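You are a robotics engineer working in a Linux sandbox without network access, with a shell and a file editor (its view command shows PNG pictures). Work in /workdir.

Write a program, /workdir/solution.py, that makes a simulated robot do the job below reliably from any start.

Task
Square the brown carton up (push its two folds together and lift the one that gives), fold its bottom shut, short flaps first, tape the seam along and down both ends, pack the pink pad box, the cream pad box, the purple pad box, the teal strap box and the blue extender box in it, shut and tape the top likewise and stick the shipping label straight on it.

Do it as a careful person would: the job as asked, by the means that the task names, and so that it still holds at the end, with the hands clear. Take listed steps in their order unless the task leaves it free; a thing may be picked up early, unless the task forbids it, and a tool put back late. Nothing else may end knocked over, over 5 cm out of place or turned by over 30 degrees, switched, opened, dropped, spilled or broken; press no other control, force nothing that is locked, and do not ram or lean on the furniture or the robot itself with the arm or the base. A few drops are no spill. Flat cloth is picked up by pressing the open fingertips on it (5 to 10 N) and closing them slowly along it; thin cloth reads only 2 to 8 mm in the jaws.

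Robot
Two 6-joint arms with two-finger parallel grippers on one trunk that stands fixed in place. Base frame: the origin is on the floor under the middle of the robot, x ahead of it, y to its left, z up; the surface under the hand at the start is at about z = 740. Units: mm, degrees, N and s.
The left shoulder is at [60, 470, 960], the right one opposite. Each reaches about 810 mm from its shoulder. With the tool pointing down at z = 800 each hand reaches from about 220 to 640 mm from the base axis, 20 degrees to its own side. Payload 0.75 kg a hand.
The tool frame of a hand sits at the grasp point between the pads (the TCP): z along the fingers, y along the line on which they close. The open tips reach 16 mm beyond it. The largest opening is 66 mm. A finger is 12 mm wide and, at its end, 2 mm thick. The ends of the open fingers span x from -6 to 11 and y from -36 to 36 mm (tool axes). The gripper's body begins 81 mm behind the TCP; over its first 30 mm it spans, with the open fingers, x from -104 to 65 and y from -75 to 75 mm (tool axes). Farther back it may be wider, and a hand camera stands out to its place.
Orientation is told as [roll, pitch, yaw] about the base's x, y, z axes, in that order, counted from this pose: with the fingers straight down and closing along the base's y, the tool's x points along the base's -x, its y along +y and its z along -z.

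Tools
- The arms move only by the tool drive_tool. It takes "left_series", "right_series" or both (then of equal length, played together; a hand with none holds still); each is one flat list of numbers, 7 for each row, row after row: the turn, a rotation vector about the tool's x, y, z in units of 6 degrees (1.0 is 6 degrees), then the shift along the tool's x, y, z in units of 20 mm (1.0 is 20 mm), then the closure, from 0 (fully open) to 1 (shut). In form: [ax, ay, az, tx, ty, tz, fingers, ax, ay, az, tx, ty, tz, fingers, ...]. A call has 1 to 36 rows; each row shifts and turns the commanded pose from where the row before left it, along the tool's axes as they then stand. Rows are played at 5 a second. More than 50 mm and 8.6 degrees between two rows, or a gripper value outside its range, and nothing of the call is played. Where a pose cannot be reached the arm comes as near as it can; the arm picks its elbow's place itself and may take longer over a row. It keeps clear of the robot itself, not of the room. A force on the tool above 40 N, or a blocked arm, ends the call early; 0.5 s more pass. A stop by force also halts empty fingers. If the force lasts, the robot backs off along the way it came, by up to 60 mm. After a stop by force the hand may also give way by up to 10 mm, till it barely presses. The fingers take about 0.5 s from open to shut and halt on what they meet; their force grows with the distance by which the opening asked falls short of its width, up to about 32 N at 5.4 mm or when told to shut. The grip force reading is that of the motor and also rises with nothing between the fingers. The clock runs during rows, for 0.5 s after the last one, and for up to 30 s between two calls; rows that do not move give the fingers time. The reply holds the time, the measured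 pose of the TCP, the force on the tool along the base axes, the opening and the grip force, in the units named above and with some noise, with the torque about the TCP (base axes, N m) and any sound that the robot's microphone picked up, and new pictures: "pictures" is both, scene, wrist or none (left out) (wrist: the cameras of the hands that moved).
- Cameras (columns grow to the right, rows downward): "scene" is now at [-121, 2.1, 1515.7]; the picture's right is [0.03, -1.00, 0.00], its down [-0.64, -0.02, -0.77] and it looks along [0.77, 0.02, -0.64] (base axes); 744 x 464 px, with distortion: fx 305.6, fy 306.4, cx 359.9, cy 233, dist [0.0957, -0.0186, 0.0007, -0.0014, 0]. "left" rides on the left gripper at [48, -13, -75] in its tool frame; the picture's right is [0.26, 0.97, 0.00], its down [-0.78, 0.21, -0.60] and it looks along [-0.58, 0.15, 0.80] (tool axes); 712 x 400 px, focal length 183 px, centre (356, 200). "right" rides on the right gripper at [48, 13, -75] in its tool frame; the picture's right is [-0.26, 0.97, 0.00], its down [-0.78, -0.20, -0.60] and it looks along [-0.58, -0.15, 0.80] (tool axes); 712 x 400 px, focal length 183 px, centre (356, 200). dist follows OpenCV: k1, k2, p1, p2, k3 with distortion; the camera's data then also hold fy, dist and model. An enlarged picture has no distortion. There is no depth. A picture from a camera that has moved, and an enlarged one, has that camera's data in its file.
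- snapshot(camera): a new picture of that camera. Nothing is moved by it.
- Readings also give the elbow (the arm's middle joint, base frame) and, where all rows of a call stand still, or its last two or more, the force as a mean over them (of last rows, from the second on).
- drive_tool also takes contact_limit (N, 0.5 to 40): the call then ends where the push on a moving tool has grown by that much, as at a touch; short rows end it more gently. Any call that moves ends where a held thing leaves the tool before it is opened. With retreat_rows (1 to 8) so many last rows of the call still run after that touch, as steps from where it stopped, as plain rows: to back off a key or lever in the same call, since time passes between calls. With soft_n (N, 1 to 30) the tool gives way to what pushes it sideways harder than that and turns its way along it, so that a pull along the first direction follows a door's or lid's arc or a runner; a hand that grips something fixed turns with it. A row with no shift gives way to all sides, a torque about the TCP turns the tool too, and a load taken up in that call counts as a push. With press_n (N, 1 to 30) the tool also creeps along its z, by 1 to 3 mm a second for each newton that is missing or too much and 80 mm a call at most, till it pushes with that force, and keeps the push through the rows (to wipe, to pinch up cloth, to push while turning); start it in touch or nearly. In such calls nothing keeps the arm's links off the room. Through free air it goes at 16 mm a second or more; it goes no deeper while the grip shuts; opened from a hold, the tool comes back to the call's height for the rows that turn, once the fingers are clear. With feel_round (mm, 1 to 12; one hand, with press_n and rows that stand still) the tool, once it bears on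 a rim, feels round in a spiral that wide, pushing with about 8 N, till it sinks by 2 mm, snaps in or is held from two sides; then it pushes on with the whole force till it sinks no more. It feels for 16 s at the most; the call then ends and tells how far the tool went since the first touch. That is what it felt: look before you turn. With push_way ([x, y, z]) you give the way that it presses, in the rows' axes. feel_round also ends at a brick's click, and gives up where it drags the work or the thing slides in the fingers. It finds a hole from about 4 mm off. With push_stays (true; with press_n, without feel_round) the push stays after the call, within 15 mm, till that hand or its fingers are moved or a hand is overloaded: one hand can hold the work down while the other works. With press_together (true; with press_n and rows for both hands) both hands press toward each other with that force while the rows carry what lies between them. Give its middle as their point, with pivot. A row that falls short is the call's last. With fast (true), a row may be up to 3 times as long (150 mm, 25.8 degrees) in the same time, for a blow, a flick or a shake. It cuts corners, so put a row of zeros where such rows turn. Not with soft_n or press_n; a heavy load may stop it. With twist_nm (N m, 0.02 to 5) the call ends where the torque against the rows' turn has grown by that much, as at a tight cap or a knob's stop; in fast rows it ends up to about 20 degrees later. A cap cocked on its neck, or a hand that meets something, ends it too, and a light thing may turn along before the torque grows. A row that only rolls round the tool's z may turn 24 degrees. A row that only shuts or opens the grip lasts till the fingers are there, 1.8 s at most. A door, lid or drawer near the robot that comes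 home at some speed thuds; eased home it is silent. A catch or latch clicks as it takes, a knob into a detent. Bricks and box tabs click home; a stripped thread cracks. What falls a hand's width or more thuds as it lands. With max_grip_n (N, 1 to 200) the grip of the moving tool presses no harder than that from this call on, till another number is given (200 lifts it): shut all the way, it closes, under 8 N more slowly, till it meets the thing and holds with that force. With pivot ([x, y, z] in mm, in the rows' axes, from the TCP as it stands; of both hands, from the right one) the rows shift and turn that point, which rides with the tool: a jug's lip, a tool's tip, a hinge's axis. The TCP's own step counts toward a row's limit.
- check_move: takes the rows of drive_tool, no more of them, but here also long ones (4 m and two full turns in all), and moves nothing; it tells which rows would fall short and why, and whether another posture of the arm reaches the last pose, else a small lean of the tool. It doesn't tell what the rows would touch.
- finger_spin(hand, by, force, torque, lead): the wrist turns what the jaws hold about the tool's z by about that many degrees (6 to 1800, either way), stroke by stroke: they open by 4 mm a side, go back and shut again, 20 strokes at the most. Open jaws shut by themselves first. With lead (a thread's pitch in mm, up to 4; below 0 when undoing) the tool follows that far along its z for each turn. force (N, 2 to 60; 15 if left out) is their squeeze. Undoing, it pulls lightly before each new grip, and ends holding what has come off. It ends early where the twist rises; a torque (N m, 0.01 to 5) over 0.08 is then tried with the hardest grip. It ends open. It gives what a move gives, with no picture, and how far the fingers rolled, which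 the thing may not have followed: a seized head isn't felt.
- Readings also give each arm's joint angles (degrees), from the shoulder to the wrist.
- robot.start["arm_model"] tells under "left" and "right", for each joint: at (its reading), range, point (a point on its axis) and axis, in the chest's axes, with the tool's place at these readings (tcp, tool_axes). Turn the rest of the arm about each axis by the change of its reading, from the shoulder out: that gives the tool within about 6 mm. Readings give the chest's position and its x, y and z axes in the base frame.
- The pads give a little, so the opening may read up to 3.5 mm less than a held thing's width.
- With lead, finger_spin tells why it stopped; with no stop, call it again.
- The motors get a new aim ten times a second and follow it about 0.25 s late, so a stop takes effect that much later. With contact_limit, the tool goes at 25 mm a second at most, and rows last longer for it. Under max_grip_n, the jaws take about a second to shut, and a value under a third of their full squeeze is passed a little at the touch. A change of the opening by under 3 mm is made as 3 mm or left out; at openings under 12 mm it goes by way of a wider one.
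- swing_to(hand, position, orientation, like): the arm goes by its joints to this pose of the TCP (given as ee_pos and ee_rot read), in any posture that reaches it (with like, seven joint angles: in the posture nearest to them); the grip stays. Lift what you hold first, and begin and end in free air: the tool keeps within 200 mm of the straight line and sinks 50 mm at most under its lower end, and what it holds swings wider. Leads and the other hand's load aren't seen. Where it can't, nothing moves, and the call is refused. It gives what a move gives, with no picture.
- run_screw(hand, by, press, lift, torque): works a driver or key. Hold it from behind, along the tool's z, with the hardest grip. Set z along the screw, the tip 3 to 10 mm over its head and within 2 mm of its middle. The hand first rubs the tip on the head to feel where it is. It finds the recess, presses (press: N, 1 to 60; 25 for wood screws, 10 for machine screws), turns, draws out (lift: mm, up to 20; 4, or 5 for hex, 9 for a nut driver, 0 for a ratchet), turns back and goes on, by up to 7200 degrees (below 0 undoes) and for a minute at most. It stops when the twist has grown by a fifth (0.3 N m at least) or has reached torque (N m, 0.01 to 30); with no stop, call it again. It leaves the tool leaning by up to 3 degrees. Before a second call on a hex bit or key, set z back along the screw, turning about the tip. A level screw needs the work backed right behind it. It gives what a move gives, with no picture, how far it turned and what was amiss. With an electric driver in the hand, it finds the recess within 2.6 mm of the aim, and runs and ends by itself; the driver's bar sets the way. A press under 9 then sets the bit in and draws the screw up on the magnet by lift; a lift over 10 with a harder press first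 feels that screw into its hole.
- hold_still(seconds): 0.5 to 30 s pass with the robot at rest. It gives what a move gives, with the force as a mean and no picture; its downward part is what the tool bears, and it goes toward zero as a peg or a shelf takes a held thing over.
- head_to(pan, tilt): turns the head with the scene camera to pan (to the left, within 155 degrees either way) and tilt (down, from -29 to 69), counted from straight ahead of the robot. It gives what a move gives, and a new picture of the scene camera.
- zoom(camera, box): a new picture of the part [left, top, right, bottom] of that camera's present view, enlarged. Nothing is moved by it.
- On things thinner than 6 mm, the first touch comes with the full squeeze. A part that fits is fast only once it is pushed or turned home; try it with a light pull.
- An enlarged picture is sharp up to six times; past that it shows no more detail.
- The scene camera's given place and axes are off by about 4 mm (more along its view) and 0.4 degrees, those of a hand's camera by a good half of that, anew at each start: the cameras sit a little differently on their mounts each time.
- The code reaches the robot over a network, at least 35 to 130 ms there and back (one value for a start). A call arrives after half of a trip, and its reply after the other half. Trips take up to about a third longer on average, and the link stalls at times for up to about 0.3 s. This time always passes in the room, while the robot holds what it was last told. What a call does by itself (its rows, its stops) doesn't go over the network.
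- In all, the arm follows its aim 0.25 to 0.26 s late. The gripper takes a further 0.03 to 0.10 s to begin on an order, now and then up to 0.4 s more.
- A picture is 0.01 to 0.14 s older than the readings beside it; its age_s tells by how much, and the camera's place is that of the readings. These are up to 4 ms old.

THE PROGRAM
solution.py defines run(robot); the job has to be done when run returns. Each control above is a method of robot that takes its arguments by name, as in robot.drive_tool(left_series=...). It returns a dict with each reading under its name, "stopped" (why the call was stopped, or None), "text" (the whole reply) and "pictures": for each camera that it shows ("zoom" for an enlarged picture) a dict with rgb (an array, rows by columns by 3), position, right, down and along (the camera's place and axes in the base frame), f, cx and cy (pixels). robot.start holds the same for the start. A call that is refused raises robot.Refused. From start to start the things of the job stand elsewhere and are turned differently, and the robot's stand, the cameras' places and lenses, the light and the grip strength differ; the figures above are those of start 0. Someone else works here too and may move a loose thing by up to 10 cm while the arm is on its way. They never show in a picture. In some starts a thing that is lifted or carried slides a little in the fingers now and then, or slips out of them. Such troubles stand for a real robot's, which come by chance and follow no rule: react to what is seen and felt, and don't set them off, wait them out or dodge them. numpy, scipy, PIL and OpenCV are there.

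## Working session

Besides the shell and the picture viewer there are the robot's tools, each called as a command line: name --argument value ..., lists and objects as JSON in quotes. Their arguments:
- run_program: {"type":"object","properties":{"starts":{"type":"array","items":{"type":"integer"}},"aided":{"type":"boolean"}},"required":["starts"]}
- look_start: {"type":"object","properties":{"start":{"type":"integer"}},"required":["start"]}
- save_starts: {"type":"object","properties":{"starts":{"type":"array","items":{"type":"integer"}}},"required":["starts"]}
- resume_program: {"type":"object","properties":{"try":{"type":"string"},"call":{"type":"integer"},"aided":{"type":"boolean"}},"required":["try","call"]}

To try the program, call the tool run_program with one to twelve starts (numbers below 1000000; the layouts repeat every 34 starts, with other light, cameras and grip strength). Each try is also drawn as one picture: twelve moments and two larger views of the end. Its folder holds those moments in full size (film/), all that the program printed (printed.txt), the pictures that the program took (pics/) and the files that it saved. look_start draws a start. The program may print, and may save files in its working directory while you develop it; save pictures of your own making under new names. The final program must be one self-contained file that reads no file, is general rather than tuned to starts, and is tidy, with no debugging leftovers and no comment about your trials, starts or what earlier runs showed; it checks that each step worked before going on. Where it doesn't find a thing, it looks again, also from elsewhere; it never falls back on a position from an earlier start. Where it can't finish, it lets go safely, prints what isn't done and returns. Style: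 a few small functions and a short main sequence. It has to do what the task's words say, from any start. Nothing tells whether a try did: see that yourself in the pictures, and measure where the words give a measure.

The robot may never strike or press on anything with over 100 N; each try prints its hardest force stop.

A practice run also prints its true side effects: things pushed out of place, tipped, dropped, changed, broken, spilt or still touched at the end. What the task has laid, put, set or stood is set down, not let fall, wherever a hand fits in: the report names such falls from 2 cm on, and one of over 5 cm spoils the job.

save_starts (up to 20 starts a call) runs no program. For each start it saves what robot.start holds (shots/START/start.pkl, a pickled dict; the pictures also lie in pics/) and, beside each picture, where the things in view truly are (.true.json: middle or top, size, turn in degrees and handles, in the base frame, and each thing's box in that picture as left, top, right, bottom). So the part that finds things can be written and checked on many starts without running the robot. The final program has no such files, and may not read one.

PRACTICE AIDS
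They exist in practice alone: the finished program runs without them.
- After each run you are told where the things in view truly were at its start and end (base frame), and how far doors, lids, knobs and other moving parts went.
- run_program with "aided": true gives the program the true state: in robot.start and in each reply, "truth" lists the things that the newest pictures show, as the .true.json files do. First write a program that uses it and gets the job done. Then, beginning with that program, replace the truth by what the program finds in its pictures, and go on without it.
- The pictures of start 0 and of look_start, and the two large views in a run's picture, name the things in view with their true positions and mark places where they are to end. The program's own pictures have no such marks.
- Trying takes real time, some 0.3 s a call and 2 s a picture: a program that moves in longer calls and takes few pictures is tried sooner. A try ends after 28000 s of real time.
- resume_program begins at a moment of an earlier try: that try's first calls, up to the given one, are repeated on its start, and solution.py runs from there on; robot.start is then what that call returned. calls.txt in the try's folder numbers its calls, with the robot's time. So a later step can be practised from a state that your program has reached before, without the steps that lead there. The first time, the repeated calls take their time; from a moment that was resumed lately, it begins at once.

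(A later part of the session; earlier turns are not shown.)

run_program --starts '[8,24,23,27,21,1]' --aided true

```text
start 8: the program ran to its end; ended at 1143 s after 818 calls; force stops 1, the hardest at 40 N; side effects: none; picture: runs/083_start8/film.png
truly, at the start (base frame, mm): pink pad box middle [608.0, 380.0, 767.0], turned 1.0 degrees; brown carton inside top [440.0, 35.0, 828.0], turned -109.0 degrees; cream pad box middle [463.0, 382.0, 767.0], turned -4.0 degrees; purple pad box middle [652.0, 293.0, 767.0], turned -1.0 degrees; teal strap box middle [529.0, 295.0, 764.0], turned 2.0 degrees; blue extender box middle [417.0, 296.0, 764.0], turned -5.0 degrees; shipping label middle [662.0, -172.0, 815.0], turned -84.0 degrees; brown carton back bottom flap middle [338.0, -109.0, 752.0], turned to 0.0 degrees (shut 90.0, open 0.0); brown carton front bottom flap middle [394.0, 51.0, 742.0], turned to 0.0 degrees (shut 90.0, open 0.0); brown carton left bottom flap middle [409.0, 83.0, 749.0], turned to 0.0 degrees (shut 90.0, open 0.0); brown carton back wall middle [426.0, -140.0, 752.0], turned to 178.0 degrees (shut 90.0, open 0.0); brown carton left wall middle [494.0, 54.0, 749.0], turned to 2.0 degrees (shut 90.0, open 0.0); goods board middle [538.0, 338.0, 744.0], turned -91.0 degrees; brown carton back top flap middle [515.0, -171.0, 752.0], turned to 0.0 degrees (shut 90.0, open 0.0); brown carton front top flap middle [571.0, -11.0, 742.0], turned to 0.0 degrees (shut 90.0, open 0.0); brown carton left top flap middle [579.0, 24.0, 749.0], turned to 0.0 degrees (shut 90.0, open 0.0)
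truly, at the end (base frame, mm): brown carton middle [344.0, -285.0, 876.0], turned -62.0 degrees; pink pad box middle [608.0, 380.0, 767.0], turned 1.0 degrees; brown carton inside top [420.0, -244.0, 921.0], turned -62.0 degrees; cream pad box middle [463.0, 382.0, 767.0], turned -4.0 degrees; purple pad box middle [652.0, 293.0, 767.0], turned -1.0 degrees; teal strap box middle [529.0, 295.0, 764.0], turned 2.0 degrees; blue extender box middle [417.0, 296.0, 764.0], turned -5.0 degrees; shipping label middle [662.0, -172.0, 815.0], turned -84.0 degrees; brown carton front bottom flap middle [382.0, -265.0, 927.0], turned to 90.1 degrees (shut 90.0, open 0.0); brown carton right bottom flap middle [455.0, -311.0, 923.0], turned to 89.9 degrees (shut 90.0, open 0.0); brown carton left bottom flap middle [383.0, -171.0, 923.0], turned to 89.9 degrees (shut 90.0, open 0.0); brown carton right wall middle [477.0, -349.0, 876.0], turned to 92.0 degrees (shut 90.0, open 0.0); brown carton back bottom flap middle [456.0, -218.0, 927.0], turned to 90.2 degrees (shut 90.0, open 0.0); brown carton front top flap middle [344.0, -285.0, 783.0], turned to -0.2 degrees (shut 90.0, open 0.0); brown carton left wall middle [362.0, -134.0, 876.0], turned to 92.0 degrees (shut 90.0, open 0.0); brown carton back wall middle [494.0, -198.0, 876.0], turned to 88.0 degrees (shut 90.0, open 0.0)
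truly, parts that move: brown carton back bottom flap turns from 90 (shut) to 0 (open) degrees: 0 at the start, 0 to 90.3 on the way, 90.2 at the end; brown carton front bottom flap turns from 90 (shut) to 0 (open) degrees: 0 at the start, 0 to 90.3 on the way, 90.1 at the end; brown carton left bottom flap turns from 90 (shut) to 0 (open) degrees: 0 at the start, 0 to 97.4 on the way, 89.9 at the end; brown carton back wall turns from 90 (shut) to 0 (open) degrees: 178 at the start, 45 to 178 on the way, 88 at the end; brown carton left wall turns from 90 (shut) to 0 (open) degrees: 2 at the start, 2 to 135 on the way, 92 at the end; brown carton back top flap turns from 90 (shut) to 0 (open) degrees: 0 at the start, -1.4 to 5.7 on the way, 0.8 at the end; brown carton front top flap turns from 90 (shut) to 0 (open) degrees: 0 at the start, -0.4 to 2 on the way, -0.2 at the end; brown carton left top flap turns from 90 (shut) to 0 (open) degrees: 0 at the start, 0 to 0 on the way, 0 at the end
close: the tape does not stick all along
close: the tape does not stick all along
close: the tape does not stick all along
close: a move was cut short: stopped (right hand): the force on the tool passed its limit at 40 N (the readings are from after the stop); the commanded pose is now the measured one
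close: the tape does not stick all along
EXC Failed('close did not work')

start 24: the program ran to its end; ended at 1157 s after 777 calls; force stops 5, the hardest at 40 N; side effects: none; picture: runs/083_start24/film.png
truly, at the start (base frame, mm): brown carton middle [400.0, 4.0, 742.0], turned -87.0 degrees; pink pad box middle [374.0, 282.0, 767.0], turned 173.0 degrees; brown carton inside top [356.0, 1.0, 828.0], turned -87.0 degrees; cream pad box middle [517.0, 259.0, 767.0], turned 168.0 degrees; purple pad box middle [343.0, 374.0, 767.0], turned 171.0 degrees; teal strap box middle [465.0, 354.0, 764.0], turned 174.0 degrees; blue extender box middle [575.0, 336.0, 764.0], turned 167.0 degrees; shipping label middle [644.0, -183.0, 815.0], turned -69.0 degrees; goods board middle [450.0, 313.0, 744.0], turned 81.0 degrees; brown carton left bottom flap middle [309.0, 34.0, 749.0], turned to 0.0 degrees (shut 90.0, open 0.0); brown carton front bottom flap middle [307.0, -2.0, 742.0], turned to 0.0 degrees (shut 90.0, open 0.0); brown carton left wall middle [399.0, 39.0, 749.0], turned to 2.0 degrees (shut 90.0, open 0.0); brown carton back bottom flap middle [316.0, -171.0, 752.0], turned to 0.0 degrees (shut 90.0, open 0.0); brown carton back wall middle [410.0, -166.0, 752.0], turned to 178.0 degrees (shut 90.0, open 0.0); brown carton left top flap middle [488.0, 44.0, 749.0], turned to 0.0 degrees (shut 90.0, open 0.0); brown carton front top flap middle [494.0, 9.0, 742.0], turned to 0.0 degrees (shut 90.0, open 0.0)
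truly, at the end (base frame, mm): brown carton middle [380.0, -280.0, 876.0], turned -55.0 degrees; pink pad box middle [374.0, 282.0, 767.0], turned 173.0 degrees; brown carton inside top [450.0, -229.0, 921.0], turned -55.0 degrees; cream pad box middle [517.0, 259.0, 767.0], turned 168.0 degrees; purple pad box middle [343.0, 374.0, 767.0], turned 171.0 degrees; teal strap box middle [465.0, 354.0, 764.0], turned 174.0 degrees; blue extender box middle [575.0, 336.0, 764.0], turned 167.0 degrees; shipping label middle [644.0, -183.0, 815.0], turned -69.0 degrees; brown carton front bottom flap middle [407.0, -260.0, 954.0], turned to 52.1 degrees (shut 90.0, open 0.0); brown carton right bottom flap middle [496.0, -294.0, 925.0], turned to 87.6 degrees (shut 90.0, open 0.0); brown carton left bottom flap middle [405.0, -165.0, 925.0], turned to 87.6 degrees (shut 90.0, open 0.0); brown carton back bottom flap middle [494.0, -199.0, 954.0], turned to 52.3 degrees (shut 90.0, open 0.0); brown carton front top flap middle [381.0, -279.0, 783.0], turned to 1.6 degrees (shut 90.0, open 0.0); brown carton right wall middle [521.0, -329.0, 876.0], turned to 89.8 degrees (shut 90.0, open 0.0); brown carton left wall middle [380.0, -130.0, 876.0], turned to 89.8 degrees (shut 90.0, open 0.0); goods board middle [450.0, 313.0, 744.0], turned 81.0 degrees
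truly, parts that move: brown carton left bottom flap turns from 90 (shut) to 0 (open) degrees: 0 at the start, 0 to 97.4 on the way, 87.6 at the end; brown carton front bottom flap turns from 90 (shut) to 0 (open) degrees: 0 at the start, 0 to 90.3 on the way, 52.1 at the end; brown carton left wall turns from 90 (shut) to 0 (open) degrees: 2 at the start, 2 to 135 on the way, 89.8 at the end; brown carton back bottom flap turns from 90 (shut) to 0 (open) degrees: 0 at the start, 0 to 90.3 on the way, 52.3 at the end; brown carton back wall turns from 90 (shut) to 0 (open) degrees: 178 at the start, 45 to 178 on the way, 90.2 at the end; brown carton left top flap turns from 90 (shut) to 0 (open) degrees: 0 at the start, 0 to 0 on the way, 0 at the end; brown carton front top flap turns from 90 (shut) to 0 (open) degrees: 0 at the start, -0.4 to 4 on the way, 1.6 at the end; brown carton right bottom flap turns from 90 (shut) to 0 (open) degrees: -0 at the start, -0 to 100.5 on the way, 87.6 at the end
close: the tape does not stick all along
close: the tape does not stick all along
close: a move was cut short: stopped (right hand): the force on the tool passed its limit at 40 N (the readings are from after the stop); the commanded pose is now the measured one
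close: a move was cut short: stopped (right hand): the force on the tool passed its limit at 40 N (the readings are from after the stop); the commanded pose is now the measured one
close: a move was cut short: stopped (right hand): the force on the tool passed its limit at 40 N (the readings are from after the stop); the commanded pose is now the measured one
EXC Failed('close did not work')

start 23: the program ran to its end; ended at 852 s after 588 calls; force stops 5, the hardest at 45 N; side effects: none; picture: runs/083_start23/film.png
truly, at the start (base frame, mm): pink pad box middle [617.0, 241.0, 767.0], turned 1.0 degrees; brown carton inside top [429.0, -36.0, 828.0], turned -110.0 degrees; cream pad box middle [472.0, 244.0, 767.0], turned -4.0 degrees; purple pad box middle [660.0, 154.0, 767.0], turned -1.0 degrees; teal strap box middle [537.0, 156.0, 764.0], turned 2.0 degrees; blue extender box middle [425.0, 159.0, 764.0], turned -5.0 degrees; shipping label middle [727.0, -264.0, 815.0], turned -102.0 degrees; brown carton back wall middle [414.0, -211.0, 752.0], turned to 178.0 degrees (shut 90.0, open 0.0); brown carton back bottom flap middle [325.0, -179.0, 752.0], turned to 0.0 degrees (shut 90.0, open 0.0); brown carton front bottom flap middle [382.0, -19.0, 742.0], turned to 0.0 degrees (shut 90.0, open 0.0); brown carton back top flap middle [502.0, -242.0, 752.0], turned to 0.0 degrees (shut 90.0, open 0.0); brown carton left wall middle [482.0, -17.0, 749.0], turned to 2.0 degrees (shut 90.0, open 0.0); brown carton left bottom flap middle [398.0, 13.0, 749.0], turned to 0.0 degrees (shut 90.0, open 0.0); brown carton front top flap middle [559.0, -82.0, 742.0], turned to 0.0 degrees (shut 90.0, open 0.0); brown carton left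 top flap middle [567.0, -47.0, 749.0], turned to 0.0 degrees (shut 90.0, open 0.0); red tape gun middle [487.0, -432.0, 769.0], turned 3.0 degrees
truly, at the end (base frame, mm): brown carton middle [488.0, -145.0, 915.0], turned -73.0 degrees; pink pad box middle [332.0, 22.0, 759.0], turned 28.0 degrees; cream pad box middle [472.0, 244.0, 767.0], turned -4.0 degrees; purple pad box middle [660.0, 154.0, 767.0], turned -1.0 degrees; teal strap box middle [537.0, 156.0, 764.0], turned 2.0 degrees; blue extender box middle [425.0, 160.0, 764.0], turned -5.0 degrees; shipping label middle [727.0, -264.0, 815.0], turned -102.0 degrees; brown carton front top flap middle [398.0, -172.0, 915.0], turned to 0.3 degrees (shut 90.0, open 0.0); brown carton right top flap middle [437.0, -285.0, 829.0], turned to 0.0 degrees (shut 90.0, open 0.0); brown carton right wall middle [523.0, -258.0, 828.0], turned to 92.0 degrees (shut 90.0, open 0.0)
truly, parts that move: brown carton back wall turns from 90 (shut) to 0 (open) degrees: 178 at the start, 45.1 to 178 on the way, 88 at the end; brown carton back bottom flap turns from 90 (shut) to 0 (open) degrees: 0 at the start, 0 to 90.3 on the way, 89.8 at the end; brown carton front bottom flap turns from 90 (shut) to 0 (open) degrees: 0 at the start, 0 to 90.3 on the way, 89.9 at the end; brown carton back top flap turns from 90 (shut) to 0 (open) degrees: 0 at the start, -1.2 to 4.6 on the way, 1.1 at the end; brown carton left wall turns from 90 (shut) to 0 (open) degrees: 2 at the start, 2 to 134.9 on the way, 92 at the end; brown carton left bottom flap turns from 90 (shut) to 0 (open) degrees: 0 at the start, 0 to 99.7 on the way, 89.7 at the end; brown carton front top flap turns from 90 (shut) to 0 (open) degrees: 0 at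 the start, -0.1 to 4.9 on the way, 0.3 at the end; brown carton left top flap turns from 90 (shut) to 0 (open) degrees: 0 at the start, 0 to 0.3 on the way, 0.3 at the end
tape_seam: a move was cut short: out of reach
pack: a move was cut short: stopped in row 11 (right hand): the force on the tool passed its limit at 44 N (the readings are from after the stop); the commanded pose is now the measured one
pack: a move was cut short: stopped in row 10 (right hand): the force on the tool passed its limit at 40 N (the readings are from after the stop); the commanded pose is now the measured one
pack: a move was cut short: stopped in row 11 (right hand): the force on the tool passed its limit at 43 N (the readings are from after the stop); the commanded pose is now the measured one
pack: a move was cut short: stopped in row 11 (right hand): the force on the tool passed its limit at 42 N (the readings are from after the stop); the commanded pose is now the measured one
pack: a move was cut short: stopped in row 12 (right hand): the force on the tool passed its limit at 45 N (the readings are from after the stop); the commanded pose is now the measured one
EXC Failed('pack did not work')

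start 27: the program ran to its end; ended at 1455 s after 1055 calls; force stops 0; side effects: none; picture: runs/083_start27/film.png
truly, at the start (base frame, mm): pink pad box middle [562.0, 152.0, 767.0], turned -2.0 degrees; brown carton inside top [426.0, -123.0, 828.0], turned -100.0 degrees; cream pad box middle [418.0, 161.0, 767.0], turned -7.0 degrees; purple pad box middle [602.0, 63.0, 767.0], turned -4.0 degrees; teal strap box middle [479.0, 71.0, 764.0], turned -1.0 degrees; blue extender box middle [368.0, 78.0, 764.0], turned -8.0 degrees; shipping label middle [685.0, -367.0, 815.0], turned -98.0 degrees; goods board middle [490.0, 113.0, 744.0], turned -94.0 degrees; brown carton left bottom flap middle [387.0, -81.0, 749.0], turned to 0.0 degrees (shut 90.0, open 0.0); brown carton back bottom flap middle [348.0, -282.0, 752.0], turned to 0.0 degrees (shut 90.0, open 0.0); brown carton front bottom flap middle [377.0, -115.0, 742.0], turned to 0.0 degrees (shut 90.0, open 0.0); brown carton left wall middle [476.0, -97.0, 749.0], turned to 2.0 degrees (shut 90.0, open 0.0); brown carton back wall middle [440.0, -299.0, 752.0], turned to 178.0 degrees (shut 90.0, open 0.0); brown carton left top flap middle [564.0, -112.0, 749.0], turned to 0.0 degrees (shut 90.0, open 0.0); brown carton back top flap middle [532.0, -315.0, 752.0], turned to 0.0 degrees (shut 90.0, open 0.0); brown carton front top flap middle [562.0, -148.0, 742.0], turned to 0.0 degrees (shut 90.0, open 0.0)
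truly, at the end (base frame, mm): brown carton middle [296.0, -210.0, 876.0], turned -57.0 degrees; pink pad box middle [567.0, 163.0, 767.0], turned -1.0 degrees; brown carton inside top [368.0, -162.0, 921.0], turned -57.0 degrees; cream pad box middle [422.0, 170.0, 767.0], turned -6.0 degrees; purple pad box middle [607.0, 75.0, 767.0], turned -3.0 degrees; teal strap box middle [485.0, 89.0, 764.0], turned -1.0 degrees; blue extender box middle [373.0, 87.0, 764.0], turned -7.0 degrees; shipping label middle [685.0, -367.0, 815.0], turned -98.0 degrees; brown carton front bottom flap middle [324.0, -191.0, 954.0], turned to 52.1 degrees (shut 90.0, open 0.0); brown carton right bottom flap middle [412.0, -228.0, 925.0], turned to 87.5 degrees (shut 90.0, open 0.0); brown carton right wall middle [435.0, -264.0, 876.0], turned to 89.8 degrees (shut 90.0, open 0.0); brown carton back bottom flap middle [413.0, -134.0, 954.0], turned to 52.3 degrees (shut 90.0, open 0.0); brown carton left bottom flap middle [325.0, -97.0, 925.0], turned to 87.5 degrees (shut 90.0, open 0.0); brown carton front top flap middle [297.0, -209.0, 783.0], turned to 1.3 degrees (shut 90.0, open 0.0); brown carton right top flap middle [435.0, -264.0, 787.0], turned to 0.0 degrees (shut 90.0, open 0.0); brown carton left wall middle [302.0, -61.0, 876.0], turned to 89.8 degrees (shut 90.0, open 0.0)
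truly, parts that move: brown carton left bottom flap turns from 90 (shut) to 0 (open) degrees: 0 at the start, 0 to 97.7 on the way, 87.5 at the end; brown carton back bottom flap turns from 90 (shut) to 0 (open) degrees: 0 at the start, 0 to 90.3 on the way, 52.3 at the end; brown carton front bottom flap turns from 90 (shut) to 0 (open) degrees: 0 at the start, 0 to 90.3 on the way, 52.1 at the end; brown carton left wall turns from 90 (shut) to 0 (open) degrees: 2 at the start, 2 to 135 on the way, 89.8 at the end; brown carton back wall turns from 90 (shut) to 0 (open) degrees: 178 at the start, 45 to 178 on the way, 90.2 at the end; brown carton left top flap turns from 90 (shut) to 0 (open) degrees: 0 at the start, 0 to 3.5 on the way, 1.3 at the end; brown carton back top flap turns from 90 (shut) to 0 (open) degrees: 0 at the start, -1.5 to 2.5 on the way, -1.5 at the end; brown carton front top flap turns from 90 (shut) to 0 (open) degrees: 0 at the start, -0.2 to 2.6 on the way, 1.3 at the end
square_up: the carton has not opened
close: the tape does not stick all along
tape_seam: the tape does not take
tape_seam: the tape does not take
tape_seam: the tape does not take
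close: tape_seam did not work
tape_seam: the tape does not take
tape_seam: the tape does not take
tape_seam: the tape does not take
close: tape_seam did not work
tape_seam: the tape does not take
tape_seam: the tape does not take
tape_seam: the tape does not take
close: tape_seam did not work
tape_seam: the tape does not take
tape_seam: the tape does not take
tape_seam: the tape does not take
close: tape_seam did not work
EXC Failed('close did not work')

start 21: the program ran to its end; ended at 1745 s after 1188 calls; force stops 1, the hardest at 40 N; side effects: none; picture: runs/083_start21/film.png
truly, at the start (base frame, mm): pink pad box middle [385.0, 27.0, 767.0], turned 177.0 degrees; brown carton inside top [391.0, -189.0, 828.0], turned -81.0 degrees; cream pad box middle [530.0, 13.0, 767.0], turned 172.0 degrees; purple pad box middle [349.0, 117.0, 767.0], turned 175.0 degrees; teal strap box middle [471.0, 105.0, 764.0], turned 178.0 degrees; blue extender box middle [583.0, 95.0, 764.0], turned 171.0 degrees; shipping label middle [702.0, -352.0, 815.0], turned -114.0 degrees; brown carton left bottom flap middle [341.0, -162.0, 749.0], turned to 0.0 degrees (shut 90.0, open 0.0); brown carton front bottom flap middle [342.0, -197.0, 742.0], turned to 0.0 degrees (shut 90.0, open 0.0); brown carton left wall middle [429.0, -147.0, 749.0], turned to 2.0 degrees (shut 90.0, open 0.0); brown carton back bottom flap middle [369.0, -365.0, 752.0], turned to 0.0 degrees (shut 90.0, open 0.0); brown carton back wall middle [462.0, -350.0, 752.0], turned to 178.0 degrees (shut 90.0, open 0.0); brown carton left top flap middle [518.0, -133.0, 749.0], turned to 0.0 degrees (shut 90.0, open 0.0); brown carton front top flap middle [528.0, -167.0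, 742.0], turned to 0.0 degrees (shut 90.0, open 0.0); brown carton back top flap middle [554.0, -335.0, 752.0], turned to 0.0 degrees (shut 90.0, open 0.0); goods board middle [459.0, 63.0, 744.0], turned 85.0 degrees
truly, at the end (base frame, mm): brown carton middle [392.0, -204.0, 792.0], turned -106.0 degrees; shipping label middle [702.0, -352.0, 815.0], turned -114.0 degrees; brown carton right top flap middle [288.0, -255.0, 839.0], turned to 90.0 degrees (shut 90.0, open 0.0); brown carton right wall middle [275.0, -296.0, 792.0], turned to 90.6 degrees (shut 90.0, open 0.0); brown carton back top flap middle [267.0, -166.0, 843.0], turned to 90.1 degrees (shut 90.0, open 0.0); brown carton front top flap middle [350.0, -192.0, 843.0], turned to 90.3 degrees (shut 90.0, open 0.0); brown carton back wall middle [226.0, -154.0, 792.0], turned to 89.4 degrees (shut 90.0, open 0.0); brown carton left top flap middle [330.0, -103.0, 839.0], turned to 90.0 degrees (shut 90.0, open 0.0); red tape gun middle [453.0, -567.0, 769.0], turned 15.0 degrees
truly, parts that move: brown carton left bottom flap turns from 90 (shut) to 0 (open) degrees: 0 at the start, 0 to 95.4 on the way, 89.7 at the end; brown carton front bottom flap turns from 90 (shut) to 0 (open) degrees: 0 at the start, 0 to 90.3 on the way, 90 at the end; brown carton left wall turns from 90 (shut) to 0 (open) degrees: 2 at the start, 2 to 135 on the way, 90.6 at the end; brown carton back bottom flap turns from 90 (shut) to 0 (open) degrees: 0 at the start, 0 to 90.3 on the way, 90 at the end; brown carton back wall turns from 90 (shut) to 0 (open) degrees: 178 at the start, 45 to 178 on the way, 89.4 at the end; brown carton left top flap turns from 90 (shut) to 0 (open) degrees: 0 at the start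, -3.8 to 96.8 on the way, 90 at the end; brown carton front top flap turns from 90 (shut) to 0 (open) degrees: 0 at the start, -0.2 to 90.3 on the way, 90.3 at the end; brown carton back top flap turns from 90 (shut) to 0 (open) degrees: 0 at the start, -0.7 to 90.3 on the way, 90.1 at the end
pack: the cream box is not in the hand
pack: a finger has landed on the purple box
close: a move was cut short: stopped in row 18 (right hand): the force on the tool passed its limit at 40 N (the readings are from after the stop); the commanded pose is now the measured one
close: the tape gun is not in the hand
close: the tape does not stick all along
close: the tape does not stick all along
close: the tape does not stick all along
EXC Failed('close did not work')

start 1: the program ran to its end; ended at 1155 s after 828 calls; force stops 0; side effects: none; picture: runs/083_start1/film.png
truly, at the start (base frame, mm): brown carton middle [406.0, 25.0, 742.0], turned -87.0 degrees; pink pad box middle [510.0, 334.0, 767.0], turned 0.0 degrees; brown carton inside top [361.0, 23.0, 828.0], turned -87.0 degrees; cream pad box middle [365.0, 339.0, 767.0], turned -5.0 degrees; purple pad box middle [553.0, 247.0, 767.0], turned -2.0 degrees; teal strap box middle [430.0, 251.0, 764.0], turned 1.0 degrees; blue extender box middle [318.0, 254.0, 764.0], turned -6.0 degrees; shipping label middle [678.0, -259.0, 815.0], turned -103.0 degrees; brown carton front bottom flap middle [312.0, 20.0, 742.0], turned to 0.0 degrees (shut 90.0, open 0.0); brown carton left bottom flap middle [314.0, 55.0, 749.0], turned to 0.0 degrees (shut 90.0, open 0.0); brown carton back bottom flap middle [322.0, -150.0, 752.0], turned to 0.0 degrees (shut 90.0, open 0.0); brown carton left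 wall middle [404.0, 60.0, 749.0], turned to 2.0 degrees (shut 90.0, open 0.0); goods board middle [439.0, 293.0, 744.0], turned -92.0 degrees; brown carton back wall middle [415.0, -144.0, 752.0], turned to 178.0 degrees (shut 90.0, open 0.0); brown carton left top flap middle [493.0, 65.0, 749.0], turned to 0.0 degrees (shut 90.0, open 0.0); brown carton front top flap middle [499.0, 30.0, 742.0], turned to 0.0 degrees (shut 90.0, open 0.0)
truly, at the end (base frame, mm): brown carton middle [401.0, -271.0, 876.0], turned -45.0 degrees; pink pad box middle [510.0, 334.0, 767.0], turned 0.0 degrees; brown carton inside top [462.0, -209.0, 921.0], turned -45.0 degrees; cream pad box middle [365.0, 339.0, 767.0], turned -5.0 degrees; purple pad box middle [553.0, 247.0, 767.0], turned -2.0 degrees; teal strap box middle [430.0, 251.0, 764.0], turned 1.0 degrees; blue extender box middle [318.0, 254.0, 764.0], turned -6.0 degrees; shipping label middle [678.0, -259.0, 815.0], turned -103.0 degrees; brown carton front bottom flap middle [424.0, -248.0, 955.0], turned to 49.2 degrees (shut 90.0, open 0.0); brown carton left bottom flap middle [406.0, -154.0, 925.0], turned to 87.3 degrees (shut 90.0, open 0.0); brown carton right bottom flap middle [518.0, -264.0, 925.0], turned to 87.5 degrees (shut 90.0, open 0.0); brown carton front top flap middle [402.0, -270.0, 783.0], turned to 1.5 degrees (shut 90.0, open 0.0); brown carton left wall middle [376.0, -123.0, 876.0], turned to 89.8 degrees (shut 90.0, open 0.0); brown carton back bottom flap middle [500.0, -171.0, 954.0], turned to 51.4 degrees (shut 90.0, open 0.0); brown carton right wall middle [549.0, -294.0, 876.0], turned to 89.8 degrees (shut 90.0, open 0.0); goods board middle [439.0, 293.0, 744.0], turned -92.0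 degrees
truly, parts that move: brown carton front bottom flap turns from 90 (shut) to 0 (open) degrees: 0 at the start, 0 to 90.3 on the way, 49.2 at the end; brown carton left bottom flap turns from 90 (shut) to 0 (open) degrees: 0 at the start, 0 to 99.5 on the way, 87.3 at the end; brown carton back bottom flap turns from 90 (shut) to 0 (open) degrees: 0 at the start, 0 to 90.3 on the way, 51.4 at the end; brown carton left wall turns from 90 (shut) to 0 (open) degrees: 2 at the start, 2 to 135 on the way, 89.8 at the end; brown carton back wall turns from 90 (shut) to 0 (open) degrees: 178 at the start, 45 to 178 on the way, 90.2 at the end; brown carton left top flap turns from 90 (shut) to 0 (open) degrees: 0 at the start, 0 to 0 on the way, 0 at the end; brown carton front top flap turns from 90 (shut) to 0 (open) degrees: 0 at the start, -0.4 to 1.9 on the way, 1.5 at the end; brown carton back top flap turns from 90 (shut) to 0 (open) degrees: 0 at the start, -2.9 to 10.4 on the way, -1.7 at the end
close: the tape does not stick all along
close: the tape does not stick all along
close: the tape does not stick all along
close: the tape does not stick all along
close: the tape does not stick all along
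EXC Failed('close did not work')
```

```bash
cd /workdir; ls; wc -l dev/*.py | tail -40
```

```text
dev
dev_ctx10
dev_ctx11
dev_ctx6
dev_ctx9
dev_old
pics
runs
shots
solution.py
start0
view
    11 dev/build.py
    33 dev/clear.py
   439 dev/core.py
    10 dev/crop.py
    92 dev/dbg.py
     5 dev/e30.py
    10 dev/e31.py
    11 dev/e32.py
     8 dev/ed.py
     7 dev/kpl.py
    25 dev/m1.py
     5 dev/m2.py
     7 dev/m3.py
    11 dev/m4.py
    12 dev/m5.py
    12 dev/m6.py
    12 dev/m7.py
    12 dev/mont.py
    46 dev/off.py
   312 dev/plan.py
   594 dev/steps.py
   346 dev/vision.py
    14 dev/x1.py
     3 dev/x2.py
    12 dev/x3.py
    16 dev/x4.py
     5 dev/x5.py
     1 dev/x6.py
  2071 total
```

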